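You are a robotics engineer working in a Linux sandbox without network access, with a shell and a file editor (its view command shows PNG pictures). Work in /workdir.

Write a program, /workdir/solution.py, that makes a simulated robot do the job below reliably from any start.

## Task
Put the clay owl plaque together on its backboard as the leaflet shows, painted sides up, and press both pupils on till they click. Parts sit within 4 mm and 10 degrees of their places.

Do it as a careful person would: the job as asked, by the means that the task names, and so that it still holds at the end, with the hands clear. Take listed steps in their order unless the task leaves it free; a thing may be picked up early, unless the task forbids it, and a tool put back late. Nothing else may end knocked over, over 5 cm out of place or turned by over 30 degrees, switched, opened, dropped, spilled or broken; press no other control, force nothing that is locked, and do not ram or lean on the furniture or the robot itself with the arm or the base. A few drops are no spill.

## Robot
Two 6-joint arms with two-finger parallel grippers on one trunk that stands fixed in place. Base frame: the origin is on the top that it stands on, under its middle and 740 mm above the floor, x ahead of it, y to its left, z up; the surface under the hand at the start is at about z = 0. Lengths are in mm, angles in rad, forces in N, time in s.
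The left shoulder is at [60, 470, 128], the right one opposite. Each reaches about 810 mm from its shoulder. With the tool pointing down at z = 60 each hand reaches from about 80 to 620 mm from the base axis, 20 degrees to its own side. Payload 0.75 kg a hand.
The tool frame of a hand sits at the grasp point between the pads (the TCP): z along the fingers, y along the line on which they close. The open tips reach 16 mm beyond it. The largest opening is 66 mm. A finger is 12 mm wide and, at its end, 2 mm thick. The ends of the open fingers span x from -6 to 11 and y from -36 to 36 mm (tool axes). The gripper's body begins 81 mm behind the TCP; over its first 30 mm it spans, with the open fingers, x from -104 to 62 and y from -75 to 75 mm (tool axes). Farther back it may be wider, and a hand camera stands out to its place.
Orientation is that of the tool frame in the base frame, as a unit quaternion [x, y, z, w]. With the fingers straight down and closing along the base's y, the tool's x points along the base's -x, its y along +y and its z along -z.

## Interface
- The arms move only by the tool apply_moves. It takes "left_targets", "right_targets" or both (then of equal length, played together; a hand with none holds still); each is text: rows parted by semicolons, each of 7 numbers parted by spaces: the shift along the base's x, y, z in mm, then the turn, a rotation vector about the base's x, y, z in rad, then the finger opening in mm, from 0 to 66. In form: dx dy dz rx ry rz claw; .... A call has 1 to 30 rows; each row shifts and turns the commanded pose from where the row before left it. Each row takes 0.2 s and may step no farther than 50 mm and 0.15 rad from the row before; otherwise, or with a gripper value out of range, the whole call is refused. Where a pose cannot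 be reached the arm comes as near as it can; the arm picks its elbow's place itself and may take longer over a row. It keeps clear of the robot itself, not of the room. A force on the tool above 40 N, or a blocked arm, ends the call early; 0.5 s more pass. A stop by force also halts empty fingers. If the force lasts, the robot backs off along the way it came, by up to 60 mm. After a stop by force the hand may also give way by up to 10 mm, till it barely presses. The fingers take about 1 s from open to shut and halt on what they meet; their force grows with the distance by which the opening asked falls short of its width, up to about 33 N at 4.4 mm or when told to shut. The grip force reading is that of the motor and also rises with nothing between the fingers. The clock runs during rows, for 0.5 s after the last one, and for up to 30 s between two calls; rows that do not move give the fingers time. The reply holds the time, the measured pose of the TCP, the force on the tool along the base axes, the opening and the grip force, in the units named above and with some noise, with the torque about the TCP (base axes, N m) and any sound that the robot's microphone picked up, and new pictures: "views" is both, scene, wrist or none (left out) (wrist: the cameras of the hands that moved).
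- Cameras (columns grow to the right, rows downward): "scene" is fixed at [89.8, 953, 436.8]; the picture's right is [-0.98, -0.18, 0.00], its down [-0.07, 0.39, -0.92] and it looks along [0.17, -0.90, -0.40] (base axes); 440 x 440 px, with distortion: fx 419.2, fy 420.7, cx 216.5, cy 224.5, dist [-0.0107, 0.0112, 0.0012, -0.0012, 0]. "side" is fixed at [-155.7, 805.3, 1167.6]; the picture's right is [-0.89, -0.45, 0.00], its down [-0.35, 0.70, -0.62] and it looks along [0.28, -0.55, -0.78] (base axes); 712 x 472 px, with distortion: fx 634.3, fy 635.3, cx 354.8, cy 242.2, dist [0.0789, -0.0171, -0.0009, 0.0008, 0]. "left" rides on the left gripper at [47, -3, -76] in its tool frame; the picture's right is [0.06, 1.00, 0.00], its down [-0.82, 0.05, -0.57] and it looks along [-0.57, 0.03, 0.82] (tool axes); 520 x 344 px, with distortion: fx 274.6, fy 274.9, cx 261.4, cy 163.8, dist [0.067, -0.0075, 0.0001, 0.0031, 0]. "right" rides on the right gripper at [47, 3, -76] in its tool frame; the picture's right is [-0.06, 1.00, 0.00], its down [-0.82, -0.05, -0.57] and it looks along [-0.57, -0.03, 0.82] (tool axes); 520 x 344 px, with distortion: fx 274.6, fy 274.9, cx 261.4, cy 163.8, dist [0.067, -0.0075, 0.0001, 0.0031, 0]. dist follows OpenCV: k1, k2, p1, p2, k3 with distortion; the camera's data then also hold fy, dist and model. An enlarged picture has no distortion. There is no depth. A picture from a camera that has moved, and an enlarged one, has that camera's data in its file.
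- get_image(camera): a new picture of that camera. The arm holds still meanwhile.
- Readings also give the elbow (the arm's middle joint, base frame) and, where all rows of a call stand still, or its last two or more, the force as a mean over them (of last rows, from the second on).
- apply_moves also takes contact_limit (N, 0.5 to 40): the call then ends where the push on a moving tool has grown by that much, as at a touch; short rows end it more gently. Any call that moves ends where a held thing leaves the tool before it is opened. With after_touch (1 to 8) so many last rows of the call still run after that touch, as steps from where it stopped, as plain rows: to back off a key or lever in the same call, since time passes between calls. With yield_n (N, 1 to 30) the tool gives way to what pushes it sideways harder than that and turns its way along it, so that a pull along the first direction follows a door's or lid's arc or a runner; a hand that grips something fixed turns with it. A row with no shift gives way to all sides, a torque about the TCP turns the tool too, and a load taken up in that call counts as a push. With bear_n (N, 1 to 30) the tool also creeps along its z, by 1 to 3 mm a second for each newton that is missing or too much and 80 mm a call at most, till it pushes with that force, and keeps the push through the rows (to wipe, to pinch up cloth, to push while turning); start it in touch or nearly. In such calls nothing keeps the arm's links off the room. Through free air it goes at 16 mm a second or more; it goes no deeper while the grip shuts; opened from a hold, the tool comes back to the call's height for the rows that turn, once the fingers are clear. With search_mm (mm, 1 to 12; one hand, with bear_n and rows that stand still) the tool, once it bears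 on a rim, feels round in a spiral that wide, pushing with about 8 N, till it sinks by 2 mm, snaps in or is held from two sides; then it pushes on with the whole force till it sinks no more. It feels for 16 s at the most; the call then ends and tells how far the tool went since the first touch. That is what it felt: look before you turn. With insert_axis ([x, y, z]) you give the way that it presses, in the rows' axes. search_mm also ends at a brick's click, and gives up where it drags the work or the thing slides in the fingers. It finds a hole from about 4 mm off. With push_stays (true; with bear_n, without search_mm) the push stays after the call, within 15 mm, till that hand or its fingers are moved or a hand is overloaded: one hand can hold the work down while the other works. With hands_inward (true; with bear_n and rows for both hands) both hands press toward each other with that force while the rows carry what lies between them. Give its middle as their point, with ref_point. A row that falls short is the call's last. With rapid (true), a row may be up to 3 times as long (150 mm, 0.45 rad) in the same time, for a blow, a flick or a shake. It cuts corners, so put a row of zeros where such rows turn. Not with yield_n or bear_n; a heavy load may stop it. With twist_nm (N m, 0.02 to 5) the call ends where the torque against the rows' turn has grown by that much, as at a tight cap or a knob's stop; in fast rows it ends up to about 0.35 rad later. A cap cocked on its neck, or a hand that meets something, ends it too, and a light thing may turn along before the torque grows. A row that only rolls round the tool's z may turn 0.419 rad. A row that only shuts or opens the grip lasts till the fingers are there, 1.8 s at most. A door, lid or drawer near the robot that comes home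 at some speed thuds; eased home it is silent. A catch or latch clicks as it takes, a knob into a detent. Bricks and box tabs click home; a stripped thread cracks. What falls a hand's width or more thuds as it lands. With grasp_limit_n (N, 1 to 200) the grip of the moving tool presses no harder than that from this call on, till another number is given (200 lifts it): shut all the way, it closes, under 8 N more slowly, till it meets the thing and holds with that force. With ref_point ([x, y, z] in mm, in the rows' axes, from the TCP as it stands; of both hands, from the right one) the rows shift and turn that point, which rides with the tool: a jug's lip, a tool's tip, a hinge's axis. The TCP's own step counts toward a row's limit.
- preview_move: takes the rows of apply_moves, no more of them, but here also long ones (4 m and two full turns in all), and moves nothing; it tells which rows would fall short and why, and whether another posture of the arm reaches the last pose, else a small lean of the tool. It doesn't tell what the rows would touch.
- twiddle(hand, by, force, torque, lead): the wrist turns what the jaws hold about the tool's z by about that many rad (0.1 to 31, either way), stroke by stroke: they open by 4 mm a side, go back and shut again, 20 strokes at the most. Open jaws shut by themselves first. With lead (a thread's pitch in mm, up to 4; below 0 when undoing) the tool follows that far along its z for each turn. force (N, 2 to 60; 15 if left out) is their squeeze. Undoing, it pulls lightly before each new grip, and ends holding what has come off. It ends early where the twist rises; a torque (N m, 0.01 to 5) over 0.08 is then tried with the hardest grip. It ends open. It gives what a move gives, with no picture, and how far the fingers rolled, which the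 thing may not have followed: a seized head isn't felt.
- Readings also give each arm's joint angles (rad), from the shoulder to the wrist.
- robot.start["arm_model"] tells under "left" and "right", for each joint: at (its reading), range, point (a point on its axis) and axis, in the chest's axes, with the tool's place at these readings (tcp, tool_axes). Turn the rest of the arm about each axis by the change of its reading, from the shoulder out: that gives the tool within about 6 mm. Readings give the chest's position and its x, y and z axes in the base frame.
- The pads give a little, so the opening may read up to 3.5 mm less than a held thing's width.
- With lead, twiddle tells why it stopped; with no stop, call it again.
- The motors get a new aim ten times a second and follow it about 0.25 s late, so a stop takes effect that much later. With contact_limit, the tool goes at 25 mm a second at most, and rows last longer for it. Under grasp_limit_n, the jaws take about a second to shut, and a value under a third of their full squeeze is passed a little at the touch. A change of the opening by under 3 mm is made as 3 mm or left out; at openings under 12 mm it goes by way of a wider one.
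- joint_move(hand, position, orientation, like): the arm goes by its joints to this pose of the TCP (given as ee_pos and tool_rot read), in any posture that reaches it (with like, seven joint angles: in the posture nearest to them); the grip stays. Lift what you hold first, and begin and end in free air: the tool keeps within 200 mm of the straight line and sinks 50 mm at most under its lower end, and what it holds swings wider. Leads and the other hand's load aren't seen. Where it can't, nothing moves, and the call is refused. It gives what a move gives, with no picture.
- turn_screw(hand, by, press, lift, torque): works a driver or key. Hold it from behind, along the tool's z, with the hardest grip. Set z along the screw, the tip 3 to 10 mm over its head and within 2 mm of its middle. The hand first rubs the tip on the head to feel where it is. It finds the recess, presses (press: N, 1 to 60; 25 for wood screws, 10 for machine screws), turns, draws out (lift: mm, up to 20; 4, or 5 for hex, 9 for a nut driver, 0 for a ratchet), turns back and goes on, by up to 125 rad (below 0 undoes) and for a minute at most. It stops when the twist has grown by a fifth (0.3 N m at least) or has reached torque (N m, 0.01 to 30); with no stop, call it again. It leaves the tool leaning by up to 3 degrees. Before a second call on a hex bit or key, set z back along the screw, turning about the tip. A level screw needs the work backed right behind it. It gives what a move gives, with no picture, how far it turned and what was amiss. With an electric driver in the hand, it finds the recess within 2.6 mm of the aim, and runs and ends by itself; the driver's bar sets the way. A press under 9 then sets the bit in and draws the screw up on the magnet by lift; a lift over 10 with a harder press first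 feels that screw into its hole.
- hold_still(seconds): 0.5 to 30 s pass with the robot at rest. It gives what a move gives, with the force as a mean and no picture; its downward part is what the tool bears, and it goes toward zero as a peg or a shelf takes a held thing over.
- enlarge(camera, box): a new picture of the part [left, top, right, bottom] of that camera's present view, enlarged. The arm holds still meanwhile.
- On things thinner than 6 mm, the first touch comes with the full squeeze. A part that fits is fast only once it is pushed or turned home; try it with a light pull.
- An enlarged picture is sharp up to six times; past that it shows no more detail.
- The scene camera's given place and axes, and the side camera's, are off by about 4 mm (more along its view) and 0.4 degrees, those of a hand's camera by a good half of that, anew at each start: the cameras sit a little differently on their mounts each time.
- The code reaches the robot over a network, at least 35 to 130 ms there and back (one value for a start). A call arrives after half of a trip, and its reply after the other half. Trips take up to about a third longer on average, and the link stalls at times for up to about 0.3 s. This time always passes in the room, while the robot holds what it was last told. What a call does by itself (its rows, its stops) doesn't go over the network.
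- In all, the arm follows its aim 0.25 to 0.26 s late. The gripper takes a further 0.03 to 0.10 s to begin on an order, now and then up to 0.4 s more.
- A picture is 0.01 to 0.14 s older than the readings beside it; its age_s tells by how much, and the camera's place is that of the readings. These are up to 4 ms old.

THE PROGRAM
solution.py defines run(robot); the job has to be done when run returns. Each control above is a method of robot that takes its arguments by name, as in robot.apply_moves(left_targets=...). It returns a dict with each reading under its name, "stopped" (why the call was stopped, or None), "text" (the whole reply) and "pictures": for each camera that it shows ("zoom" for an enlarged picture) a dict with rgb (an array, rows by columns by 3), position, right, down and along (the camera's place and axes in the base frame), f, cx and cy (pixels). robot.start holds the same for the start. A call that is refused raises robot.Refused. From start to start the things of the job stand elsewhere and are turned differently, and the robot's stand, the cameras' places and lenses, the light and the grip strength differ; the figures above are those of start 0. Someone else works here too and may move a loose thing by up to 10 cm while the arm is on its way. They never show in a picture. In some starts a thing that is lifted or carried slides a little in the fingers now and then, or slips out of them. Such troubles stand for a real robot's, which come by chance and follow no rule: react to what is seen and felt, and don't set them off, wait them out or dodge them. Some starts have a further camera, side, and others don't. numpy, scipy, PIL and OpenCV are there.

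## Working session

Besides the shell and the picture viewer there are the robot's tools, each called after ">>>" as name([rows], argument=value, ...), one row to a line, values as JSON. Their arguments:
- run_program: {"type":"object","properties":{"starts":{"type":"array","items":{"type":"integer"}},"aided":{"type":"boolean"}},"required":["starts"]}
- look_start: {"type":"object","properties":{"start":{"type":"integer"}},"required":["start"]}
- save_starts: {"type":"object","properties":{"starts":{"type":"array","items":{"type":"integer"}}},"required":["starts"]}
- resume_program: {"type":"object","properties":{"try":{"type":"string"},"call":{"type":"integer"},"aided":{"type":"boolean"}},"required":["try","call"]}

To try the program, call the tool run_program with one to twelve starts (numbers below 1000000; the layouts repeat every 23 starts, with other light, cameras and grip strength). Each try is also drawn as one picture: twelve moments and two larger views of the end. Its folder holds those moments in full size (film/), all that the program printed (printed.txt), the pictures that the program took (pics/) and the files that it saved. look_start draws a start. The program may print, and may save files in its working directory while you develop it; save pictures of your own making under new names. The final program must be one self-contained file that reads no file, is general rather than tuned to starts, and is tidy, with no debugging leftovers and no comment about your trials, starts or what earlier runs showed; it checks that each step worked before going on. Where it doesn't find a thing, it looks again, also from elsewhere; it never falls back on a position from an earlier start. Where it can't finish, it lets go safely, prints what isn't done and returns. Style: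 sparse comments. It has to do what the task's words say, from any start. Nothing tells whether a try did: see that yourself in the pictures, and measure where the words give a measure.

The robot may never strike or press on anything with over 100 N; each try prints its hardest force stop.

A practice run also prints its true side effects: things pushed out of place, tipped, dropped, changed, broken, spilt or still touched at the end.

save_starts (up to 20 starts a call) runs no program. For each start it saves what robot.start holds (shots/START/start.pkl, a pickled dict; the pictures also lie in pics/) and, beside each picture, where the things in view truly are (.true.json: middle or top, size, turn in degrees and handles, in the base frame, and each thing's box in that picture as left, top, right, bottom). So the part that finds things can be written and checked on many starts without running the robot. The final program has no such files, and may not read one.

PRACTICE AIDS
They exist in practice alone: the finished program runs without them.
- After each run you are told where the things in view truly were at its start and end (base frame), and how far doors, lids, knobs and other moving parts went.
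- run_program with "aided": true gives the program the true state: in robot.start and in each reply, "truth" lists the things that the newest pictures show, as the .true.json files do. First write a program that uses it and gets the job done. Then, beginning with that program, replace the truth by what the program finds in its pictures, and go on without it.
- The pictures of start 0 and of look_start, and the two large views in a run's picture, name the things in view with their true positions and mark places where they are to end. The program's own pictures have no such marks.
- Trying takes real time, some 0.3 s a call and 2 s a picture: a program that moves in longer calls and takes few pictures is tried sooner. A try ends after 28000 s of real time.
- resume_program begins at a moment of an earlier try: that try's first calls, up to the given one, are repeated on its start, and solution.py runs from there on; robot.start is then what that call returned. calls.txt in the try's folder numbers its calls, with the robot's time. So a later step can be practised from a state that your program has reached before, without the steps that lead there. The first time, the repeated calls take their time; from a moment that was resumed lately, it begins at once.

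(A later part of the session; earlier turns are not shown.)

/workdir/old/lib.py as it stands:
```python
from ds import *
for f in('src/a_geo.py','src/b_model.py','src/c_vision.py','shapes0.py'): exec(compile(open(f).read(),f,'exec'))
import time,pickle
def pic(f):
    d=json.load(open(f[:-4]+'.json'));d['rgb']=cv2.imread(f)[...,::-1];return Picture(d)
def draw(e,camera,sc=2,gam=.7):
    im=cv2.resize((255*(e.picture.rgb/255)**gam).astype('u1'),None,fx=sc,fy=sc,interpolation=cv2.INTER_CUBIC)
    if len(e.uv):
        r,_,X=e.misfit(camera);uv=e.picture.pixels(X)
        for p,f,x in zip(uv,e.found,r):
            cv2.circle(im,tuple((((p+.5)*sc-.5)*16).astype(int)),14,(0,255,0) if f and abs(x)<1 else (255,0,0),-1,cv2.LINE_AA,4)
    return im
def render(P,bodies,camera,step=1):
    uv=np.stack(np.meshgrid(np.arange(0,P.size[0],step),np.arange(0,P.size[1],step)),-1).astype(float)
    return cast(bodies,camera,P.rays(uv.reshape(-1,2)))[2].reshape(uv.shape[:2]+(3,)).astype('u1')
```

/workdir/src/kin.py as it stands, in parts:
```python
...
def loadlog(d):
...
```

```bash
cd /workdir && cat src/f_room.py src/g_find.py
```

```text
# ---------------------------------------------------------------- what stands where

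CELL = 1.5
GRID = np.stack(np.meshgrid(np.arange(0, 800, CELL), np.arange(-700, 620, CELL), indexing="ij"), -1)
ARM_DOUBT = np.r_[np.array([0.7, 0.7, 0.7, 3, 3, 3]) * DEG, 3, 3, 3]
ON_TABLE, ON_PEGS, FREE = spread(8, 0.1, 0.1, 6), spread(0.4, 0.2, 0.3, 1), spread(4, 4, 6, 6)
FINGERS = finger_models()


class Piece(Body):
    def __init__(self, kind, T, own=ON_TABLE):
        super().__init__(kind.model, T, own)
        self.kind = kind

    @property
    def place(self):
        return apply(self.T, (*self.kind.centre, 0))[:2]


class Bench:
    """The arms' errors and the places of the board and the pieces, all refined by every picture."""

    def __init__(self, robot):
        self.arms = [Arm(robot, "left"), Arm(robot, "right")]
        self.doubt = np.diag(np.r_[ARM_DOUBT, ARM_DOUBT, 1, 1, 1] ** 2)
        self.board, self.loose, self.mounted = None, [], []

    @property
    def plaque(self):
        return [self.board] + self.mounted if self.board else []

    def hand(self, arm):
        half = (arm.opening + 1.5 * bool(arm.held)) / 2
        fingers = [Body(model, pose((0, side * half, 0)), carried=True, measured=False)
                   for model, side in zip(FINGERS, (1, -1))]
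        return fingers + ([arm.held] if arm.held else [])

    def calibrate(self, arm, picture):
        """Finds how the camera truly sits over the open fingers."""
        tips = Body(fingertips(arm.opening), np.eye(4), spread(3, 3, 0.3, 0.3), carried=True)
        fit(picture, Body(None, arm.tool), [tips], np.eye(1), (8, 4, 2.5, 2), 16)
        if tips.seen(0.75):
            arm.lens = picture.lens = inv(tips.T) @ arm.lens
            arm.calibrated = True
        picture.T = arm.tool @ arm.lens

    def loosen_board(self, shift, degrees):
        self.doubt[18:, 18:] += np.diag([shift, shift, degrees * DEG]) ** 2

    def eye(self, arm):
        basis, first = np.zeros((6, 21)), 9 * self.arms.index(arm)
        basis[:, first:first + 9] = np.c_[arm.jacobian(), np.eye(6, 3)]
        return Body(None, arm.tool, basis=basis)

    def with_board(self, point):
        return np.c_[np.zeros((6, 18)), np.eye(6, 2), np.r_[np.cross(UP, point - self.board.T[:3, 3]), UP]]

    def blur(self, arm, picture):
        """By how many pixels the board's expected place in a picture is in doubt."""
        eye, point = self.eye(arm), picture.T[:3, 3] + picture.T[:3, 2] * picture.T[2, 3] / -picture.T[2, 2]
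        moves = eye.basis[:3] + np.cross(eye.basis[3:].T, point - eye.T[:3, 3]).T - self.with_board(point)[:3]
        return np.sqrt(np.trace(moves @ self.doubt @ moves.T)) * picture.f[0] / norm(point - picture.T[:3, 3])

    def trial(self, arm, picture, bodies, slack=0.0):
        """Fits copies of the bodies, searching slack pixels farther than the doubt calls for."""
        copies = [copy.copy(b) for b in bodies]
        for body, original in zip(copies, bodies):
            if original in self.plaque:
                body.basis = self.with_board(body.T[:3, 3])
        picture.T = arm.tool @ arm.lens
        sweep = 2 * round(min(1.3 * self.blur(arm, picture) + slack / 2 + 2, 22))
        reaches = [r for r in (14, 8) if r < sweep / 2] + [5, 3, 2.5]
        step, doubt = fit(picture, self.eye(arm), copies, self.doubt, reaches, sweep)
        return dict(zip(bodies, copies)), step, doubt

    def accept(self, arm, picture, fitted, step, doubt):
        self.doubt = doubt
        for i, each in enumerate(self.arms):
            each.errors = each.errors + step[9 * i:9 * i + 9]
        picture.T = arm.tool @ arm.lens
        for body, result in fitted.items():
            body.edges, body.support = result.edges, result.support
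            if result.seen(0.5, 15) or body is self.board:
                body.T = result.T
            elif result.basis is not None:
                body.T = nudged(body.T, result.basis @ step)

    def drift(self, arm):
        """The errors change a little with the posture."""
        share = 0.012 + 0.06 * min(1, norm((arm.q - arm.last_look)[:5]))
        i = np.arange(9) + 9 * self.arms.index(arm)
        self.doubt[i, i] += (share * np.r_[np.array([1, 1, 1, 2, 2, 2]) * DEG, 12, 12, 12]) ** 2
        arm.last_look = arm.q

    def update(self, arm, picture, slack=0.0):
        """Refines everything from a picture; returns the things that it fails to show where they should be."""
        bodies, missing = self.plaque + self.loose + self.hand(arm), []
        for _ in range(2):
            fitted, step, doubt = self.trial(arm, picture, bodies, slack)
            absent = [b for b in bodies if fitted[b].edges >= 25 and fitted[b].support < 0.4]
            if self.board in absent:
                absent = list(set(absent + self.mounted))
            if not absent:
                break
            missing += absent
            bodies = [b for b in bodies if b not in absent]
        self.accept(arm, picture, fitted, step, doubt)
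        for body in missing:
            body.support = 0.0
        return missing


# ---------------------------------------------------------------- finding things

def table_tone(picture):
    """The commonest tone among the greenest parts of a picture."""
    tones = picture.tones[::4, ::4].reshape(-1, 3)
    tones = tones[tones[:, 0] > np.percentile(tones[:, 0], 90) - 0.45]
    green = -np.maximum(tones[:, 1], tones[:, 2] - 0.05)
    guess = np.median(tones[green >= np.percentile(green, 85)], 0)
    for _ in range(3):
        guess = np.median(tones[norm((tones - guess) * (0.3, 1, 1), axis=1) < 0.06], 0)
    return guess


def grown(mask, cells):
    return cv2.dilate(mask.astype(np.uint8), cv2.getStructuringElement(cv2.MORPH_ELLIPSE, (2 * cells + 1,) * 2)) > 0


@functools.cache
def stencils(kind):
    """For each yaw, weights over the kind's outline and over a border round it."""
    table = []
    for yaw in np.linspace(0, 2 * PI, 1 if kind.round else int(np.clip(kind.span * 1.3, 36, 90)), endpoint=False):
        inner = kind.stencil(yaw, CELL).T.copy()
        border = cv2.dilate(inner, cv2.getStructuringElement(cv2.MORPH_ELLIPSE, (9, 9))) - inner
        table.append((yaw, inner / inner.sum(), border / border.sum()))
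    return table


class Chart:
    """A picture laid out on the level z, with its tones taken relative to the table's."""

    def __init__(self, picture, table, z, hand, known):
        X = apply(inv(picture.T), np.dstack([GRID, np.full(GRID.shape[:2], z)]))
        uv = picture.pixels(X).astype(np.float32)

        def under(bodies, margin):
            mask = grown(picture.cover(bodies), margin).astype(np.uint8)
            return cv2.remap(mask, uv, None, cv2.INTER_NEAREST) > 0

        self.z, self.tones = z, lookup(picture.tones, uv) - table
        self.seen = picture.holds(uv, 3) & (X[..., 2] > 30) & ~under(hand, 4)
        self.seen &= norm(X, axis=-1) < 2.4 * (picture.T[2, 3] - z)
        hue = norm(self.tones[..., 1:], axis=-1)
        self.table = self.seen & (hue < 0.075) & (abs(self.tones[..., 0] + 0.1) < 0.27)
        self.odd = self.seen & ~self.table & ~under(known, 2)

    def likeness(self, kind):
        expected = tone(kind.colour) - tone(TABLE)
        width = 0.075 + 0.14 * norm(expected[1:])
        off = (self.tones[self.odd] - expected) / (0.22, width, width)
        like = np.zeros(self.odd.shape, np.float32)
        like[self.odd] = np.clip(1.6 - 0.55 * norm(off, axis=1), 0, 1)
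        return like

    def guesses(self, kind, whole=True):
        """Scores and poses at which patches of the kind's colour fit its outline."""
        like, found, half = self.likeness(kind), [], len(stencils(kind)[0][1]) // 2
        mask = cv2.morphologyEx((like > 0.5).astype(np.uint8), cv2.MORPH_OPEN, np.ones((2, 2), np.uint8))
        for y, x, h, w, cells in cv2.connectedComponentsWithStats(mask)[2][1:]:
            if not (0.55 if whole else 0.08) < cells * CELL ** 2 / kind.area < 5:
                continue
            inset, slack = np.minimum(half, (w // 2, h // 2)), half // 5 + 2 if whole else half * 2 // 3
            a, b = (x, y) + inset - half - slack, (x + w, y + h) - inset + half + slack + 1
            ids = np.ix_(*[np.clip(np.arange(a[i], b[i]), 0, like.shape[i] - 1) for i in (0, 1)])
            table, best = self.table[ids].astype(np.float32), []
            for yaw, inner, border in stencils(kind):
                score = (cv2.matchTemplate(like[ids] - table, inner, cv2.TM_CCORR)
                         + cv2.matchTemplate(table / 2 - like[ids], border, cv2.TM_CCORR))
                i, j = np.unravel_index(score.argmax(), score.shape)
                seen = self.seen[ids][i:i + len(inner), j:j + len(inner)]
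                T = flat(*GRID[0, 0] + (a + (i, j) + half) * CELL, yaw, self.z - kind.top) @ flat(*-kind.centre)
                best.append((score.max() / 1.5, T, not whole or np.sum(border * seen) > 0.88))
            scores = np.array([score for score, _, _ in best])
            peaks = np.nonzero((scores >= np.roll(scores, 1)) & (scores >= np.roll(scores, -1)))[0]
            found += [best[i][:2] for i in peaks[np.argsort(-scores[peaks])][:4]
                      if scores[i] > scores.max() - 0.1 and best[i][2]]
        return found

    def pieces(self, picture, kinds, others, own=ON_TABLE):
        """The pieces whose edges bear out a guess."""
        eye, rivals, found = Body(None, picture.T @ inv(picture.lens)), [], []
        guesses = [(score, Piece(kind, T, own)) for kind in kinds for score, T in self.guesses(kind) if score > 0.4]
        for score, piece in guesses:
            near = [s for s, p in guesses if norm(p.place - piece.place) < 0.5 * piece.kind.span]
            if score > max(near) - 0.25:
                hiding = [Body(b.model, b.T, carried=b.carried, measured=False) for b in others
                          if b.carried or norm(b.T[:2, 3] - piece.place) < b.model.radius + piece.kind.span + 40]
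                fit(picture, eye, [piece] + hiding, np.eye(1), (4, 2.5))
                piece.merit = score / 2 + piece.support
                if piece.seen(0.72, 15):
                    rivals.append(piece)
        for piece in sorted(rivals, key=lambda p: -p.merit):
            if all(norm(p.place - piece.place) > 0.45 * max(p.kind.span, piece.kind.span) for p in found):
                found.append(piece)
        return found


class Relief:
    """Heights over a grid."""

    def __init__(self, origin, cell, heights):
        self.origin, self.cell, self.heights = origin, cell, heights

    @classmethod
    def of(cls, bodies, centre, margin, half=160, cell=0.4):
        relief = cls(centre[:2] - half, cell, np.zeros((int(2 * half / cell),) * 2, np.float32))
        for corners in sorted((apply(b.T, c) for b in bodies for c in b.model.convex), key=lambda c: c[:, 2].max()):
            relief.fill(corners, corners[:, 2].max())
        return relief.widened(margin)

    def fill(self, corners, height):
        hull = cv2.convexHull(((corners[:, 1::-1] - self.origin[::-1]) / self.cell).round().astype(np.int32))
        cv2.fillConvexPoly(self.heights, hull, float(height))

    def widened(self, margin):
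        disc = cv2.getStructuringElement(cv2.MORPH_ELLIPSE, (2 * round(margin / self.cell) + 1,) * 2)
        return Relief(self.origin, self.cell, cv2.dilate(self.heights, disc))

    def gap(self, points):
        """How far the points stay above it."""
        i, j = np.clip(((points[:, :2] - self.origin) / self.cell + 0.5).astype(int), 0,
                       np.array(self.heights.shape) - 1).T
        return (points[:, 2] - self.heights[i, j]).min()


class Room:
    """What has been seen of the table, and what rises from it: the robot's stand, the leaflet, the wall."""

    STEP = 4
    SPOTS = GRID[::STEP, ::STEP]

    def __init__(self):
        self.bare, self.taken, self.hint = np.zeros((3,) + self.SPOTS.shape[:2], bool)
        self.looked = np.zeros(self.SPOTS.shape[:2])
        self.shape()

    def note(self, chart, kinds):
        def coarse(mask):
            return cv2.blur(mask.astype(np.float32), (self.STEP, self.STEP))[::self.STEP, ::self.STEP] > 0.7

        seen = coarse(chart.seen)
        self.bare |= coarse(chart.seen & ~chart.odd)
        self.taken |= coarse(chart.odd)
        self.hint[seen] = coarse(sum((chart.likeness(kind) > 0.5 for kind in kinds), chart.odd * 0) > 0)[seen]
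        self.looked += np.minimum(cv2.distanceTransform(seen.astype(np.uint8), cv2.DIST_L2, 3) / 5, 1)
        self.shape()

    def shape(self):
        x, y = np.moveaxis(self.SPOTS, -1, 0)
        solid = (self.taken & ~self.bare).astype(np.uint8)
        leaflet = cv2.morphologyEx(solid * (x > 480), cv2.MORPH_OPEN, np.ones((3, 25), np.uint8))
        heights = np.minimum(np.maximum.accumulate(leaflet, 0).cumsum(0) * 2 * CELL * self.STEP, 290)
        wall = cv2.morphologyEx(solid * (y < -570) * (x > 180), cv2.MORPH_OPEN, np.ones((15, 3), np.uint8))
        heights[:, y[0] <= y[wall > 0].max(initial=-690)] = 600
        for centre, radius, height in (((0, 0), 56, 62), ((0, 0), 42, 400), ((60, 470), 112, 25), ((60, 470), 72, 180),
                                       ((60, -470), 112, 25), ((60, -470), 72, 180)):
            heights = np.maximum(heights, height * (norm(self.SPOTS - centre, axis=-1) < radius))
        self.relief = Relief(self.SPOTS[0, 0], CELL * self.STEP, heights.astype(np.float32))
        self.near, self.far = self.relief.widened(6), self.relief.widened(24)

    def wanted(self):
        """How much a look at each spot promises."""
        x, y = np.moveaxis(self.SPOTS, -1, 0)
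        likely = (self.near.heights == 0) * (x > 25) * (0.1 + (x < 660) * (y > -590) * (y < 520))
        return likely * (0.15 ** self.looked + 25 * self.hint * 0.35 ** self.looked)

    def forget(self, place, radius):
        self.looked[norm(self.SPOTS - place, axis=-1) < radius] = -0.7
```

```bash
cd /workdir && cat src/h_plan.py; cat src/dev.py; cat build.py
```

```text
# ---------------------------------------------------------------- planning

NEVER = np.inf
TILTS = np.array([0, 10, -10, 20, -20, 30, -30]) * DEG
HEADINGS = np.arange(24) * PI / 12
STANDOFF = pose((22, 0, -55))
HOVER = 66.0
SLACK = 5.0


class Grasp:
    """A way to hold a piece: the tool's pose in the piece's frame."""

    def __init__(self, arm, kind, grip, heading, tilt):
        x, y, _, self.width = grip
        turned = aimed(0, 0, 0, heading, tilt)
        pad, low = apply(turned, TIP - 4 * UP), apply(turned, blade(16))[:, 2].min()
        self.hold = pose((x - pad[0], y - pad[1], 2.0 - low)) @ turned
        self.arm, self.kind, self.tilt = arm, kind, tilt
        self.effort = 1.5 * (tilt / 0.35) ** 2 + 0.03 * norm(np.array([x, y]) - kind.centre)


def grasps(arms, kind):
    return [Grasp(arm, kind, grip, heading, tilt) for arm in arms for grip in kind.grips for tilt in TILTS
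            for heading in (HEADINGS if kind.round else (grip[2] - PI / 2, grip[2] + PI / 2))]


class Planner:
    def __init__(self, bench, room):
        self.bench, self.room = bench, room

    def relief(self, place, margin, without=None):
        things = [b for b in self.bench.plaque + self.bench.loose
                  if b is not without and norm(b.T[:2, 3] - place[:2]) < b.model.radius + 150]
        return Relief.of(things, place, margin)

    def posture(self, arm, tools):
        """The cost of standing at these poses: for a stretched arm, and for passing near the room's fixtures."""
        cost = 0.0
        for T in tools:
            q = arm.needed(T)
            if np.any(q < LIMITS[0]) or np.any(q > LIMITS[1]):
                return NEVER
            points = apply(T, np.vstack(hand_points(40))[::3] + 0.0)
            if self.room.near.gap(points) < -1:
                return NEVER
            cost = max(cost, 5 * max(0, 0.95 - q[2]) + 4 * max(0, abs(q[5]) - 2.6) + 2 * max(0, abs(q[3]) - 0.7)
                       + 3 * (self.room.far.gap(points) < -1))
        return cost

    def taking(self, grasp, T, relief):
        """The cost of taking up a piece that lies at T, and the opening to come in with."""
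        tool = T @ grasp.hold
        cost = self.posture(grasp.arm, (tool, tool @ STANDOFF, raised(tool, 40)))
        if cost < NEVER:
            for extra, price in ((20, 0), (14, 0.5), (9, 2), (6, 5)):
                opening = min(round(grasp.width + extra), WIDE)
                if relief is None or relief.gap(apply(tool, hand_points(opening)[0])) > -0.5:
                    return cost + price + grasp.effort, opening
        return NEVER, WIDE

    def drop(self, hold, width, T, relief):
        """How far above T a piece has to be let go for the fingers to stay clear."""
        points = np.vstack([hand_points(round(width + extra))[0] for extra in (0, SLACK)])
        return max(0.0, -relief.gap(apply(T @ hold, points)))

    def setting(self, arm, hold, width, T, relief):
        """The cost of setting a piece at T."""
        cost = self.posture(arm, (T @ hold, raised(T, max(HOVER - T[2, 3], 15)) @ hold))
        drop = self.drop(hold, width, T, relief) if cost < NEVER and relief else 0
        return cost + (drop / 5) ** 2 if drop < 13 else NEVER

    def seating(self, arm, kind, hold, width, T, relief):
        """The least cost of setting a piece on its seat, and the pose for it; a round piece may be turned."""
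        poses = [T @ flat(0, 0, yaw) for yaw in (HEADINGS if kind.round else (0,))]
        return min(((self.setting(arm, hold, width, P, relief), P) for P in poses), key=lambda c: c[0])

    def choose(self, piece, T):
        """The best grasp, its opening, and where to set the piece down for the other hand if no grasp does it all."""
        options = grasps(self.bench.arms, piece.kind)
        here, there = self.relief(piece.place, 2, piece), self.relief(T[:3, 3], 0.8, piece)
        take, opening = np.array([self.taking(g, piece.T, here) for g in options]).T
        costs = {}
        for g in options:
            key = (g.arm, g.tilt) if piece.kind.round else g
            if key not in costs:
                costs[key] = self.seating(g.arm, g.kind, g.hold, g.width, T, there)[0]
            costs[g] = costs[key]
        seat = np.array([costs[g] for g in options])
        i, spot = np.argmin(take + seat), None
        cost = take[i] + seat[i]
        if cost > 12:
            first, second = np.argsort(take)[:8], np.argsort(seat + [g.effort for g in options])[:8]
            for S in self.clearings(piece):
                there = [(take[j] + self.setting(options[j].arm, options[j].hold, 0, S, None), j) for j in first]
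                if min(there)[0] + 8 < cost:
                    total = 8 + min(there)[0] + min(self.taking(options[j], S, None)[0] + seat[j] for j in second)
                    if total < cost:
                        cost, i, spot = total, min(there)[1], S
        return (options[i], opening[i], spot) if cost < NEVER else None

    def clearings(self, piece):
        """Poses for a piece on the freest parts of the table's middle."""
        relief = Relief(self.room.near.origin, self.room.near.cell, self.room.near.heights + ~self.room.bare)
        for body in self.bench.plaque + self.bench.loose:
            for corners in body.model.convex if body is not piece else ():
                relief.fill(apply(body.T, corners), 1)
        space = cv2.distanceTransform((relief.heights == 0).astype(np.uint8), cv2.DIST_L2, 5) * relief.cell
        x, y = np.moveaxis(Room.SPOTS, -1, 0)
        appeal = np.where((space > piece.kind.span + 14) & (x > 90) & (x < 480), 2000 - abs(y) + space / 2, 0)
        for _ in range(12):
            if appeal.max() > 0:
                spot = Room.SPOTS[np.unravel_index(appeal.argmax(), appeal.shape)]
                appeal[norm(Room.SPOTS - spot, axis=-1) < 45] = 0
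                yield from (flat(*spot, yaw) @ flat(*-piece.kind.centre) for yaw in HEADINGS[::2])

    def route(self, arm, goal):
        """Poses from the tool to the goal that hop over what is in the way."""
        relief = Relief(self.room.relief.origin, self.room.relief.cell, np.zeros_like(self.room.relief.heights) + 22)
        if self.bench.board:
            relief.fill(apply(self.bench.board.T, self.bench.board.model.corners), 55)
        relief.heights = np.maximum(relief.widened(12).heights, self.room.near.heights)
        points = np.vstack(hand_points(WIDE))[::3]
        if arm.held:
            points = np.vstack([points, apply(arm.held.T, arm.held.model.points[::15])])
        start, routes = arm.tool, []
        for via in ((), (300, 220), (260, 120), (360, 320), (220, 260)):
            stops = [start, goal]
            if via:
                middle = arm.leg(start, goal)
                middle = middle[len(middle) // 2]
                stops.insert(1, pose((via[0], via[1] * arm.sign, middle[2, 3]), middle[:3, :3]))
            poses = [start] + [T for A, B in zip(stops, stops[1:]) for T in arm.leg(A, B)]
            lifts = np.maximum(0, [9 - relief.gap(apply(T, points)) for T in poses])
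            way = np.r_[0, np.cumsum(norm(np.diff([T[:2, 3] for T in poses], axis=0), axis=1) + 4)]
            lifts = np.max(lifts - 0.5 * np.maximum(abs(way[:, None] - way) - 25, 0), axis=1)
            poses = [raised(T, lift) for T, lift in zip(poses, lifts)]
            strain = sum(arm.strain(T) for T in poses[2:-1])
            routes.append((100 * strain + max(0, lifts.max() - 70), len(routes), poses, lifts))
            if routes[-1][0] == 0:
                break
        _, _, poses, lifts = min(routes)
        return ((arm.leg(start, poses[0], 16) if lifts[0] > 1 else []) + poses[1:]
                + (arm.leg(poses[-1], goal, 16) if lifts[-1] > 1 else []))
import pickle, time as _time
class Logged:
    """development wrapper: records every call"""
    def __init__(s, robot):
        s._r=robot; s.start=robot.start; s.Refused=robot.Refused; s.n=0
        s.f=open('log.pkl','wb'); s._dump('start',{},robot.start)
    def _dump(s,name,kw,r):
        d={k:v for k,v in r.items() if k!='pictures'}
        d['pictures']={c:{k:v for k,v in p.items() if k!='rgb'} for c,p in (r.get('pictures') or {}).items()}
        pickle.dump((s.n,name,kw,d,_time.time()),s.f); s.f.flush()
    def __getattr__(s,name):
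        fn=getattr(s._r,name)
        def call(**kw):
            s.n+=1
            r=fn(**kw); s._dump(name,kw,r); return r
        return call
_job,_run=Job,run
class Job(_job):
    def __init__(s,robot):
        np.set_printoptions(suppress=True,linewidth=200);super().__init__(Logged(robot))
_update=Bench.update;_looks=[]
def _upd(s,arm,picture,*a,**k):
    if not _looks: _looks.append(open('looks.pkl','wb'))
    def state(): return [(b.kind.name,b.T,b.own,w,int(b.edges),float(b.support)) for w,l in(('board',[s.board]),('mounted',s.mounted),('loose',s.loose),('held',[arm.held])) for b in l if b]
    before=state(),s.doubt.copy(),[x.errors for x in s.arms];r=_update(s,arm,picture,*a,**k)
    pickle.dump((arm.robot.n,arm.side,arm.lens,picture.T,before,state(),a,getattr(arm,'table_tone',None)),_looks[0]);_looks[0].flush();return r
Bench.update=_upd
import sys
parts=['a_geo','b_model','c_vision','d_shapes','e_arm','f_room','g_find','h_plan','i_job']
import os
src=''.join(open(f'/workdir/src/{p}.py').read() for p in parts if os.path.exists(f'/workdir/src/{p}.py'))
if __name__=='__main__':
    for extra in sys.argv[1:]: src+='\n'+open(f'/workdir/src/{extra}.py').read()
    open('/workdir/solution.py','w').write(src)
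```

```bash
cd /workdir && cat src/i_job.py; cat rp.py lib.py ed.py
```

```text
# ---------------------------------------------------------------- the job

SURE = 1.25


class Setback(Exception):
    """A step didn't work and is to be tried afresh."""


def say(*words):
    print(*words)


class Job:
    def __init__(self, robot):
        self.bench, self.room = Bench(robot), Room()
        self.planner, self.arms = Planner(self.bench, self.room), self.bench.arms
        self.seats = [seat for step in leaflet_steps() for seat in step]
        self.backboard, self.active, self.outlooks = backboard(), None, []
        for arm in self.arms:
            picture = Picture(robot.start["pictures"][arm.side])
            picture.lens = arm.lens
            self.bench.calibrate(arm, picture)

    # moving

    def park(self, arm):
        arm.sync()
        arm.glide(self.planner.route(arm, aimed(290, 430 * arm.sign, 210, 0, -0.35)))

    def go(self, arm, goal):
        if self.active not in (None, arm):
            self.park(self.active)
        self.active = arm
        arm.sync()
        arm.glide(self.planner.route(arm, goal))

    def approach(self, arm, target, points, tolerance):
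        """Comes down to the target's level, the last of the way only with the points (of the tool) over their places."""
        for _ in range(18):
            height = arm.tool[2, 3] - target[2, 3]
            miss = norm((apply(arm.tool, points) - apply(target, points))[:, :2], axis=1).max()
            if height < -1 or height < 1.5 and miss < tolerance:
                break
            step = 0 if miss > tolerance and height < 4.5 else np.clip(0.55 * height, 2.5, 12)
            arm.steer(raised(target, height - step))
        say("  approach", _, round(miss, 1), round(height, 1))
        return miss < tolerance + 1

    def sink(self, arm, target, limit):
        """Lowers the tool to the target; False if something bears it up before, with limit newtons."""
        level = arm.tool[2, 3]
        while arm.tool[2, 3] > target[2, 3] + 0.6:
            behind = arm.tool[2, 3] - level
            if behind > 6 + limit or behind > 2 and arm.push - arm.free_push > limit:
                return False
            miss = between(arm.tool, target)[:3]
            step = np.r_[0.6 * (miss[:2] - np.clip(miss[:2], -0.3, 0.3)), np.clip(miss[2], -4, -1.5), 0, 0, 0]
            arm.nudge(step)
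            level = min(level, arm.tool[2, 3] - step[2] + 1) + step[2]
        return True

    def lift(self, arm, height):
        arm.glide(arm.leg(arm.tool, raised(arm.tool, height), 12))

    # looking

    def due(self):
        return collections.Counter(seat.kind for seat in self.seats if not seat.piece)

    def look(self, arm, slack=0.0):
        picture = arm.picture()
        self.bench.drift(arm)
        missing = self.bench.update(arm, picture, slack)
        for piece in missing:
            if piece in self.bench.loose:
                say("  lost sight of", piece.kind.name)
                self.bench.loose.remove(piece)
                self.room.forget(piece.place, 140)
        say("  look", arm.side[0], [(b.kind.name[:9], int(b.edges), round(float(b.support), 2)) for b in
            self.bench.plaque + [arm.held] if b and (b.edges > 15 and b.support < 0.8 or b in missing)])
        return picture

    def scan(self, arm, picture):
        """Notes the room and any pieces in a picture that aren't known for sure."""
        bench, due, hand = self.bench, self.due(), self.bench.hand(arm)
        known = bench.plaque + [p for p in bench.loose if p.merit > SURE and (p.edges < 25 or p.support > 0.8)]
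        chart = Chart(picture, arm.table_tone, 10, hand, known)
        for piece in chart.pieces(picture, due, known + hand):
            rivals = [p for p in bench.loose if norm(p.place - piece.place) < 0.5 * max(p.kind.span, piece.kind.span)]
            if all(p.merit < piece.merit or p.support < piece.support - 0.08 for p in rivals):
                bench.loose = [p for p in bench.loose if p not in rivals] + [piece]
                say("  found", piece.kind.name, piece.place.round(), round(piece.support, 2), round(piece.merit, 2))
        for kind in due:
            for piece in sorted((p for p in bench.loose if p.kind is kind), key=lambda p: -p.merit)[due[kind]:]:
                bench.loose.remove(piece)
                self.room.forget(piece.place, 40)
        self.room.note(Chart(picture, arm.table_tone, 10, hand, bench.plaque + bench.loose), due)

    def find_board(self, arm, picture):
        """Looks for the board anywhere in a picture and takes the mounted pieces along to it."""
        bench, best = self.bench, None
        first, doubt, board = bench.board is None, bench.doubt, bench.board or Piece(self.backboard, np.eye(4), None)
        bench.board, places = board, {b: b.T for b in [board] + bench.mounted}
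        for _, T in Chart(picture, arm.table_tone, DECK, bench.hand(arm), []).guesses(self.backboard, whole=False):
            for body in places:
                body.T = T @ inv(places[board]) @ places[body]
            bench.doubt = doubt.copy()
            bench.loosen_board(12, 6)
            result = bench.trial(arm, picture, bench.plaque + bench.hand(arm))
            proof = sum(result[0][b].edges * (result[0][b].support - 0.6) for b in places)
            if result[0][board].seen(0.75, 100) and (not best or proof > best[0]):
                best = proof, {b: b.T for b in places}, result
        bench.doubt = doubt
        for body in places:
            body.T = (best[1] if best else places)[body]
        if best:
            bench.accept(arm, picture, *best[2])
        elif first:
            bench.board = None
        return bool(best)

    def meet_board(self, arm, views=3):
        """Looks at the board from several sides, which also shows how far the arm's readings are off."""
        bench, good = self.bench, 0
        for x, y, z, heading in ((260, 20, 205, 0), (370, 150, 190, -1.5), (300, 0, 170, 0.7), (320, 60, 230, 0),
                                 (220, 80, 230, -0.5), (400, 60, 200, -2.4), (230, -30, 200, 0.3)):
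            arm.claw = WIDE
            self.go(arm, aimed(x, y * arm.sign, z, heading * arm.sign, -0.35))
            picture = arm.picture()
            bench.drift(arm)
            if not arm.calibrated:
                bench.calibrate(arm, picture)
            if not good:
                arm.table_tone = table_tone(picture)
            result = bench.board and bench.trial(arm, picture, bench.plaque + bench.hand(arm), 10)
            if result and result[0][bench.board].seen(0.8, 100):
                bench.accept(arm, picture, *result)
            elif good or not self.find_board(arm, picture):
                say("  no board")
                continue
            good += 1
            say("  board", bench.board.T[:2, 3].round(), round(bench.board.support, 2),
                (arm.errors * np.r_[[1 / DEG] * 6, 1, 1, 1]).round(1))
            if good == views:
                self.scan(arm, picture)
                return
        if not good:
            raise Setback("the backboard is not to be seen")

    def map_outlooks(self, arm, picture):
        """Poses from which to search the table, and how well each shows each spot."""
        free = 1 - grown(picture.cover(self.bench.hand(arm)), 4).astype(np.uint8)
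        free[[0, -1]] = free[:, [0, -1]] = 0
        quality = np.minimum(cv2.distanceTransform(free, cv2.DIST_L2, 3) / 45, 1)
        spots = np.dstack([Room.SPOTS[::2, ::2], np.full(Room.SPOTS[::2, ::2].shape[:2], 10)])
        for x, y, z, heading in itertools.product((190, 260, 330, 400), range(-30, 400, 80), (190, 250), HEADINGS[::3]):
            T = aimed(x, y * arm.sign, z, heading, -0.3)
            if arm.strain(T) == 0 and norm(T[:2, 3] - arm.shoulder[:2]) > 220:
                X = apply(inv(T @ arm.lens), spots)
                shown = lookup(quality, picture.pixels(X)) * (X[..., 2] > 30) * (norm(X, axis=-1) < 1.8 * z + 100)
                self.outlooks.append((arm, T, shown.astype(np.float16)))

    def search(self, kinds, views):
        """Looks round till enough pieces of these kinds are known."""
        def lacking():
            return self.due() & kinds - collections.Counter(p.kind for p in self.bench.loose)

        for _ in range(views):
            if not lacking():
                return
            wanted = self.room.wanted()[::2, ::2]
            ranked = sorted(self.outlooks, key=lambda o: -np.sum(wanted * o[2]) * (1 + (o[0] is self.active)))
            arm, T, shown = next(o for o in ranked if self.planner.posture(o[0], o[1:2]) < 3)
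            arm.claw = WIDE
            self.go(arm, T)
            self.scan(arm, self.look(arm, 16))
            self.room.looked += 0.15 * cv2.resize(shown.astype(np.float32), self.room.looked.shape[::-1])

    # handling

    def seat_pose(self, seat):
        if seat.host:
            return seat.host.piece.T @ inv(seat.host.T) @ seat.T
        return self.bench.board.T @ seat.T

    def take(self, piece, grasp, opening):
        arm, planned = grasp.arm, piece.T
        arm.claw = opening if piece.merit > SURE else WIDE
        self.go(arm, planned @ grasp.hold @ STANDOFF)
        picture = self.look(arm, 36)
        if piece.merit <= SURE or not piece.seen(0.8):
            self.scan(arm, picture)
        if piece not in self.bench.loose or not piece.seen(0.65, 20):
            raise Setback("it isn't where it was")
        if piece.kind.round:
            piece.T = pose(piece.T[:3, 3], planned[:3, :3])
        if norm(between(planned, piece.T) / spread(14, 14, 10, 10)) > 1:
            raise Setback("it lies otherwise than planned for")
        arm.claw = opening
        arm.glide(arm.leg(arm.tool, raised(piece.T @ grasp.hold, 24), 16))
        self.look(arm, 4)
        if piece not in self.bench.loose:
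            raise Setback("it has moved")
        if piece.kind.round:
            piece.T = pose(piece.T[:3, 3], planned[:3, :3])
        target = piece.T @ grasp.hold
        if not self.approach(arm, raised(target, 12), TIP[None], min(1.5, (opening - grasp.width) / 2 - 2)):
            raise Setback("the hand won't settle over it")
        if not self.sink(arm, target, 5) and arm.tool[2, 3] > target[2, 3] + 3:
            raise Setback("the fingers have landed on something")
        miss = between(arm.tool, target)
        arm.grip(0)
        say("  gripped", arm.opening, "of", grasp.width, "miss", miss[:3].round(1))
        if not -4.5 < arm.opening - grasp.width < 2.5:
            raise Setback("the fingers didn't close on it as they should")
        self.bench.loose.remove(piece)
        arm.held, piece.carried, piece.width = piece, True, grasp.width
        piece.T = inv(arm.tool) @ piece.T
        piece.T[1, 3] = inv(grasp.hold)[1, 3]
        self.lift(arm, 22)
        self.check_hold(arm)

    def check_hold(self, arm):
        piece, before = arm.held, arm.held.T
        piece.own = spread(2, 2, 3, 3)
        self.look(arm, 10)
        say("  hold", (between(before, piece.T) * [1, 1, 1, 57, 57, 57]).round(1), piece.edges, round(piece.support, 2))
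        if abs(arm.opening - piece.width + 1) > 4 or not piece.seen(0.5, 12):
            raise Setback("it has slipped")

    def let_go(self, arm):
        piece = arm.held
        arm.grip(piece.width + SLACK)
        arm.held, piece.carried, piece.T = None, False, arm.tool @ piece.T
        return piece

    def set_down(self, arm, T):
        self.go(arm, raised(T, 30) @ inv(arm.held.T))
        self.check_hold(arm)
        self.approach(arm, raised(T, 5) @ inv(arm.held.T), TIP[None], 3)
        self.sink(arm, raised(T, 0.5) @ inv(arm.held.T), 4)
        piece = self.let_go(arm)
        piece.T, piece.own = flat(*piece.T[:2, 3], yaw_of(piece.T)), ON_TABLE
        self.bench.loose.append(piece)
        self.lift(arm, 35)

    def mount(self, arm, seat):
        piece, bench = arm.held, self.bench
        relief = self.planner.relief(self.seat_pose(seat)[:3, 3], 0.8)
        cost, T = self.planner.seating(arm, piece.kind, inv(piece.T), piece.width, self.seat_pose(seat), relief)
        if cost == NEVER:
            raise Setback("held like this, it can't be set on")
        turn = inv(self.seat_pose(seat)) @ T

        def tool_for(z):
            T = self.seat_pose(seat) @ turn
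            return raised(T, z - T[2, 3]) @ inv(piece.T)

        self.go(arm, tool_for(HOVER))
        self.check_hold(arm)
        if seat.tips + 20 < HOVER - 5:
            arm.steer(tool_for(seat.tips + 20))
        arm.steer(tool_for(seat.tips + 9))
        self.check_hold(arm)
        if not self.approach(arm, tool_for(seat.tips + 0.5), apply(piece.T, piece.kind.sockets), 0.8):
            raise Setback("the hand won't settle over the pegs")
        T = self.seat_pose(seat) @ turn
        drop = self.planner.drop(inv(piece.T), piece.width, T, self.planner.relief(T[:3, 3], 0.8))
        free = self.sink(arm, tool_for(T[2, 3] + drop + 0.3), 9)
        say("  sunk", free, "drop", round(drop, 1), (between(T, arm.tool @ piece.T) * [1, 1, 1, 57, 57, 57]).round(1), arm.push)
        self.check_hold(arm)
        if piece.kind.name == "pupil":
            arm.heard, A = "", arm.tool
            for _ in range(10):
                arm.nudge(-2 * np.eye(6)[2])
                say("   press", (arm.tool @ piece.T)[2, 3].round(1), arm.push, arm.opening)
                if "click" in arm.heard:
                    say([line for line in arm.heard.splitlines() if "click" in line])
                    break
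                if arm.push > 32:
                    break
            self.lift(arm, 0)
        self.let_go(arm)
        piece.T, piece.own = T, spread(1, 3, 3, 3)
        bench.mounted.append(piece)
        self.lift(arm, HOVER + 12 - T[2, 3])
        arm.grip(WIDE)
        self.look(arm, 6)
        miss = between(self.seat_pose(seat) @ turn, piece.T)
        say("  seated", (miss * [1, 1, 1, 57, 57, 57]).round(1), piece.edges, round(piece.support, 2))
        piece.own, seat.piece = ON_PEGS, piece

    def fill(self, seat):
        while not seat.piece:
            self.search(collections.Counter([seat.kind]), 30)
            plans = [(p, self.planner.choose(p, self.seat_pose(seat))) for p in self.bench.loose if p.kind is seat.kind]
            plans = [(piece, *plan) for piece, plan in plans if plan]
            if not plans:
                raise Setback("there is no way to take it")
            piece, grasp, opening, spot = min(plans, key=lambda p: (p[3] is not None, norm(p[0].place - self.seat_pose(seat)[:2, 3])))
            say(seat.kind.name, "call", grasp.arm.robot.n, grasp.arm.side, "tilt", round(grasp.tilt / DEG), "open", opening,
                "relay" if spot is not None else "")
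            self.take(piece, grasp, opening)
            if spot is None:
                self.mount(grasp.arm, seat)
            else:
                self.set_down(grasp.arm, spot)

    def recover(self):
        arm = self.active
        if arm.held:
            self.lift(arm, 30)
            self.look(arm)
            raise SystemError("holding")
        arm.grip(max(arm.opening + 6, arm.claw))
        self.lift(arm, 40)

    def assemble(self):
        for arm in self.arms:
            self.park(arm)
        for arm in self.arms:
            self.meet_board(arm)
            self.map_outlooks(arm, arm.picture())
        self.search(self.due(), 30)
        for seat in self.seats:
            for _ in range(4):
                try:
                    self.fill(seat)
                    break
                except (Setback, Halted) as trouble:
                    say("  SETBACK", trouble)
                    self.recover()
            else:
                return
        self.park(self.active)


def run(robot):
    np.set_printoptions(suppress=True, linewidth=200)
    Job(robot).assemble()
# replays a run's log through the code that made it, drawing chosen looks
import sys,os
from lib import replay,imread,mont,np,cv2,draw
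d=os.path.abspath(sys.argv[1]);want=[int(x) for x in sys.argv[2:]];L=replay(d);src=open(d+'/solution.py').read();G={}
exec(src[:src.index('import pickle, time')].replace('    print(*words)','    pass'),G);ims=[]
class R:
    class Refused(Exception): pass
    start=L[0][3];n=0
    def __getattr__(s,name):
        def call(**kw):
            s.n+=1
            if s.n>max(want): mont(ims,'tmp/a.png',3);sys.exit()
            r=L[s.n][3]
            for p in r['pictures'].values(): p['rgb']=imread(p['file'])
            return r
        return call
u=G['Bench'].update
def upd(s,arm,p,*a):
    r=u(s,arm,p,*a)
    if arm.robot.n in want: ims.append(draw(p,s.plaque+s.loose+s.hand(arm),1))
    return r
G['Bench'].update=upd;G['Job'](R()).assemble()
import sys,json,pickle,time,glob
sys.path.insert(0,'/workdir');sys.path.insert(0,'/workdir/src')
import build
exec(compile(build.src,'/workdir/tmp/all.py','exec'));open('/workdir/tmp/all.py','w').write(build.src)
from kin import loadlog
from mont import mont
np.set_printoptions(suppress=True,linewidth=200,precision=1)
def imread(f): return cv2.imread(f)[...,::-1]
def replay(d):
    """the log with pictures attached"""
    L=loadlog(d);groups={}
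    for f in glob.glob(d+'/pics/*.png'):
        n,c=f.split('/')[-1][:-4].split('_',1);groups.setdefault(int(n),{})[c]=f
    gs=[groups[k] for k in sorted(groups)];i=0
    for n,name,kw,r,t in L:
        if r['pictures']:
            if i>=len(gs): r['pictures']={};continue
            for c,p in r['pictures'].items(): p['file']=gs[i][c]
            i+=1
    for p in L[0][3]['pictures'].values(): p['rgb']=imread(p['file'])
    return L
class Fake:
    class Refused(Exception): pass
    def __init__(s,start): s.start=start
def shot(arm,r):
    arm.note(r);d=dict(r['pictures'][arm.side]);d['rgb']=imread(d['file']);p=Picture(d);p.lens,p.T=arm.lens,arm.tool@arm.lens;return p
def draw(picture,bodies,sc=1.5,gam=.7):
    im=cv2.resize((255*(picture.rgb/255)**gam).astype('u1'),None,fx=sc,fy=sc,interpolation=cv2.INTER_CUBIC)
    e=Edges(picture,bodies);e.search(2.5,0*e.uv)
    if len(e.uv):
        r,_,X=e.misfit();uv=picture.pixels(X)
        for p,f,x in zip(uv,e.found,r):
            cv2.circle(im,tuple((((p+.5)*sc-.5)*16).astype(int)),12,(0,255,0) if f and abs(x)<1 else (255,0,0),-1,cv2.LINE_AA,4)
    return im
def sub(f,*pairs):
    p=f'/workdir/src/{f}.py';s=open(p).read()
    for a,b in zip(pairs[::2],pairs[1::2]):
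        assert s.count(a)==1,(f,s.count(a),a)
        s=s.replace(a,b)
    open(p,'w').write(s)
def cut(f,a,b,new):
    p=f'/workdir/src/{f}.py';s=open(p).read();assert s.count(a)==1,(f,s.count(a),a);i=s.index(a);j=s.index(b,i+1) if b else len(s)
    open(p,'w').write(s[:i]+new+s[j:])
```

```bash
cd /workdir && ls runs | tail -5; tail -25 runs/013_start1/printed.txt; echo; tail -25 runs/013_start2/printed.txt; grep -n "wrist" runs/013_start1/calls.txt | tail -8 | cut -c1-150; cat mont.py src/kin.py tr.py
```

```text
010_start1
011_start1
012_start1
013_start1
013_start2
    self.mount(grasp.arm, seat)
    ~~~~~~~~~~^^^^^^^^^^^^^^^^^
  File "solution.py", line 1424, in mount
    self.check_hold(arm)
    ~~~~~~~~~~~~~~~^^^^^
  File "solution.py", line 1393, in check_hold
    raise Setback("it has slipped")
<run_path>.Setback: it has slipped

During handling of the above exception, another exception occurred:

Traceback (most recent call last):
  File "solution.py", line 1504, in run
    Job(robot).assemble()
    ~~~~~~~~~~~~~~~~~~~^^
  File "solution.py", line 1496, in assemble
    self.recover()
    ~~~~~~~~~~~~^^
  File "solution.py", line 1478, in recover
    raise SystemError("holding")
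SystemError: holding

    self.mount(grasp.arm, seat)
    ~~~~~~~~~~^^^^^^^^^^^^^^^^^
  File "solution.py", line 1428, in mount
    self.check_hold(arm)
    ~~~~~~~~~~~~~~~^^^^^
  File "solution.py", line 1393, in check_hold
    raise Setback("it has slipped")
<run_path>.Setback: it has slipped

During handling of the above exception, another exception occurred:

Traceback (most recent call last):
  File "solution.py", line 1504, in run
    Job(robot).assemble()
    ~~~~~~~~~~~~~~~~~~~^^
  File "solution.py", line 1496, in assemble
    self.recover()
    ~~~~~~~~~~~~^^
  File "solution.py", line 1478, in recover
    raise SystemError("holding")
SystemError: holding
import sys, numpy as np
from PIL import Image, ImageDraw
def mont(files,out,cols=3,rot=0,scale=1.0,label=True):
    ims=[(Image.open(f).convert('RGB') if isinstance(f,str) else Image.fromarray(f)) for f in files]
    if rot: ims=[i.rotate(rot,expand=True) for i in ims]
    if scale!=1: ims=[i.resize((int(i.width*scale),int(i.height*scale)),Image.LANCZOS) for i in ims]
    w=max(i.width for i in ims);h=max(i.height for i in ims)
    rows=(len(ims)+cols-1)//cols
    M=Image.new('RGB',(w*cols,h*rows))
    for k,i in enumerate(ims):
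        M.paste(i,((k%cols)*w,(k//cols)*h))
        if label and isinstance(files[k],str): ImageDraw.Draw(M).text(((k%cols)*w+3,(k//cols)*h+2),files[k].split('/')[-1][:-4],fill=(255,0,255))
    M.save(out)
if __name__=='__main__':
    mont(sys.argv[5:],sys.argv[1],int(sys.argv[2]),int(sys.argv[3]),float(sys.argv[4]))
import numpy as np
from scipy.spatial.transform import Rotation as Rot
UPPER, BEND, FORE, WRIST = 305.9, 0.1974, 300.0, 199.7
def rv(v): return Rot.from_rotvec(v).as_matrix()
def lg(R): return Rot.from_matrix(R).as_rotvec()
def rz(a):
    c,s=np.cos(a),np.sin(a); return np.array([[c,-s,0],[s,c,0],[0,0,1.]])
def ry(a):
    c,s=np.cos(a),np.sin(a); return np.array([[c,0,s],[0,1.,0],[-s,0,c]])
SH={'left':np.array([60,470,128.]),'right':np.array([60,-470,128.])}
def fk(side,q):
    A=rz(q[0]); F=A@ry(q[1]+q[2]); R=F@rz(q[3])@ry(q[4])@rz(q[5])
    return SH[side]+UPPER*(A@ry(q[1]+BEND))[:,2]+FORE*F[:,2]+WRIST*R[:,2],R
def ik(side,p,R):
    w=p-WRIST*R[:,2]-SH[side]; d=np.linalg.norm(w); az=np.arctan2(w[1],w[0])
    lean=np.arctan2(np.hypot(w[0],w[1]),w[2])
    a=lean-np.arccos(np.clip((UPPER**2+d*d-FORE**2)/(2*UPPER*d),-1,1))
    b=lean+np.arccos(np.clip((FORE**2+d*d-UPPER**2)/(2*FORE*d),-1,1))
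    M=(rz(az)@ry(b)).T@R
    return np.array([az,a-BEND,b-a+BEND,np.arctan2(M[1,2],M[0,2]),np.arccos(np.clip(M[2,2],-1,1)),np.arctan2(M[2,1],-M[2,0])])
def jac(side,q):
    p,R=fk(side,q);J=np.zeros((6,6))
    for j in range(6):
        e=np.zeros(6);e[j]=1e-5;p2,R2=fk(side,q+e);J[:3,j]=(p2-p)/1e-5;J[3:,j]=lg(R2@R.T)/1e-5
    return J
def qread(side,r):
    q=np.array(r[side+'_joint angles'])[[0,1,3,4,5,6]]
    return q*(np.array([-1,1,1,-1,1,-1]) if side=='left' else 1)
def pread(side,r): return np.array(r[side+'_ee_pos'],float),Rot.from_quat(r[side+'_tool_rot']).as_matrix()
def loadlog(d):
    import pickle
    out=[]
    with open(d+'/log.pkl','rb') as f:
        while True:
            try: out.append(pickle.load(f))
            except Exception: break
    return out
import sys; sys.path.insert(0,'src')
from kin import *
np.set_printoptions(suppress=True,linewidth=200,precision=1,formatter={'float':lambda v:'%5.1f'%v})
L=loadlog(sys.argv[1]);a,b=int(sys.argv[2]),int(sys.argv[3]);cmd={s:pread(s,L[0][3]) for s in SH};last={}
for n,name,kw,r,t in L[1:]:
    if name=='joint_move': cmd[kw['hand']]=np.array(kw['position']),Rot.from_quat(kw['orientation']).as_matrix()
    if name!='apply_moves': continue
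    for s in SH:
        if s+'_targets' in kw:
            p,R=cmd[s];p0=p;rows=kw[s+'_targets'].split(';')
            for row in rows:
                v=np.array(row.split(),float);p=p+v[:3];R=rv(v[3:6])@R
            P,Q=pread(s,r)
            if r['stopped']: p,R=P,Q
            cmd[s]=p,R
            if a<=n<=b: print(n,s[0],len(rows),'P' if r['pictures'] else ' ','dcmd',p-p0,'d',P-last.get(s,P),'z %.1f'%P[2],'lag',p-P,'F',np.array(r.get(s+'_mean force',r[s+'_contact_force'])),r[s+'_grip_width'],r['stopped'] or '')
            last[s]=P
```

```bash
cd /workdir && grep -n "^foot" -A22 runs/013_start1/printed.txt | cut -c1-200; grep -n "^foot" -A22 runs/013_start2/printed.txt | cut -c1-200; python3 -c "
import sys;sys.path.insert(0,'src')
from kin import *
for d in ('runs/013_start1','runs/013_start2'):
    L=loadlog(d);print([n for n,_,_,r,_ in L if r['pictures']][-10:])
"
```

```text
173:foot call 303 right tilt 0 open 45.0 
174-  look r []
175-  look r []
176-  approach 4 0.6 -0.8
177-  gripped 23.4 of 25.2 miss [ 0.7 -0.2  0. ]
178-  look r [('foot', 102, 0.59)]
179-  hold [-0.2 -0.1 -0.   0.2  0.1 -0.2] 102 0.59
180-  look r [('long brea', 61, 0.69), ('foot', 103, 0.49)]
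181-  hold [0. 0. 0. 0. 0. 0.] 103 0.49
182-  SETBACK it has slipped
183-  look r [('long brea', 43, 0.7), ('foot', 101, 0.71)]
184-Traceback (most recent call last):
185-  File "solution.py", line 1492, in assemble
186-    self.fill(seat)
187-    ~~~~~~~~~^^^^^^
188-  File "solution.py", line 1469, in fill
189-    self.mount(grasp.arm, seat)
190-    ~~~~~~~~~~^^^^^^^^^^^^^^^^^
191-  File "solution.py", line 1424, in mount
192-    self.check_hold(arm)
193-    ~~~~~~~~~~~~~~~^^^^^
194-  File "solution.py", line 1393, in check_hold
195-    raise Setback("it has slipped")
183:foot call 319 right tilt 0 open 45.0 
184-  look r []
185-  found foot [ 233. -313.] 0.86 1.23
186-  SETBACK it isn't where it was
187:foot call 323 right tilt 0 open 45.0 
188-  look r []
189-  look r []
190-  approach 3 0.7 0.8
191-  gripped 23.4 of 25.2 miss [-0.2 -0.5  0.3]
192-  look r [('foot', 107, 0.64)]
193-  hold [ 0.1 -0.1 -0.5 -0.1  0.3  0.1] 107 0.64
194-  look r [('long brea', 69, 0.72), ('foot', 104, 0.61)]
195-  hold [-0.   0.   0.1  0.4  0.7  0.3] 104 0.61
196-  look r [('long brea', 82, 0.71), ('branch', 270, 0.75), ('foot', 107, 0.43)]
197-  hold [0. 0. 0. 0. 0. 0.] 107 0.43
198-  SETBACK it has slipped
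199-  look r [('long brea', 72, 0.69), ('branch', 289, 0.79), ('foot', 105, 0.66)]
200-Traceback (most recent call last):
201-  File "solution.py", line 1492, in assemble
202-    self.fill(seat)
203-    ~~~~~~~~~^^^^^^
204-  File "solution.py", line 1469, in fill
205-    self.mount(grasp.arm, seat)
206-    ~~~~~~~~~~^^^^^^^^^^^^^^^^^
207-  File "solution.py", line 1428, in mount
208-    self.check_hold(arm)
209-    ~~~~~~~~~~~~~~~^^^^^
[286, 289, 291, 299, 303, 306, 308, 318, 320, 322]
[308, 315, 319, 321, 325, 327, 336, 339, 342, 344]
```

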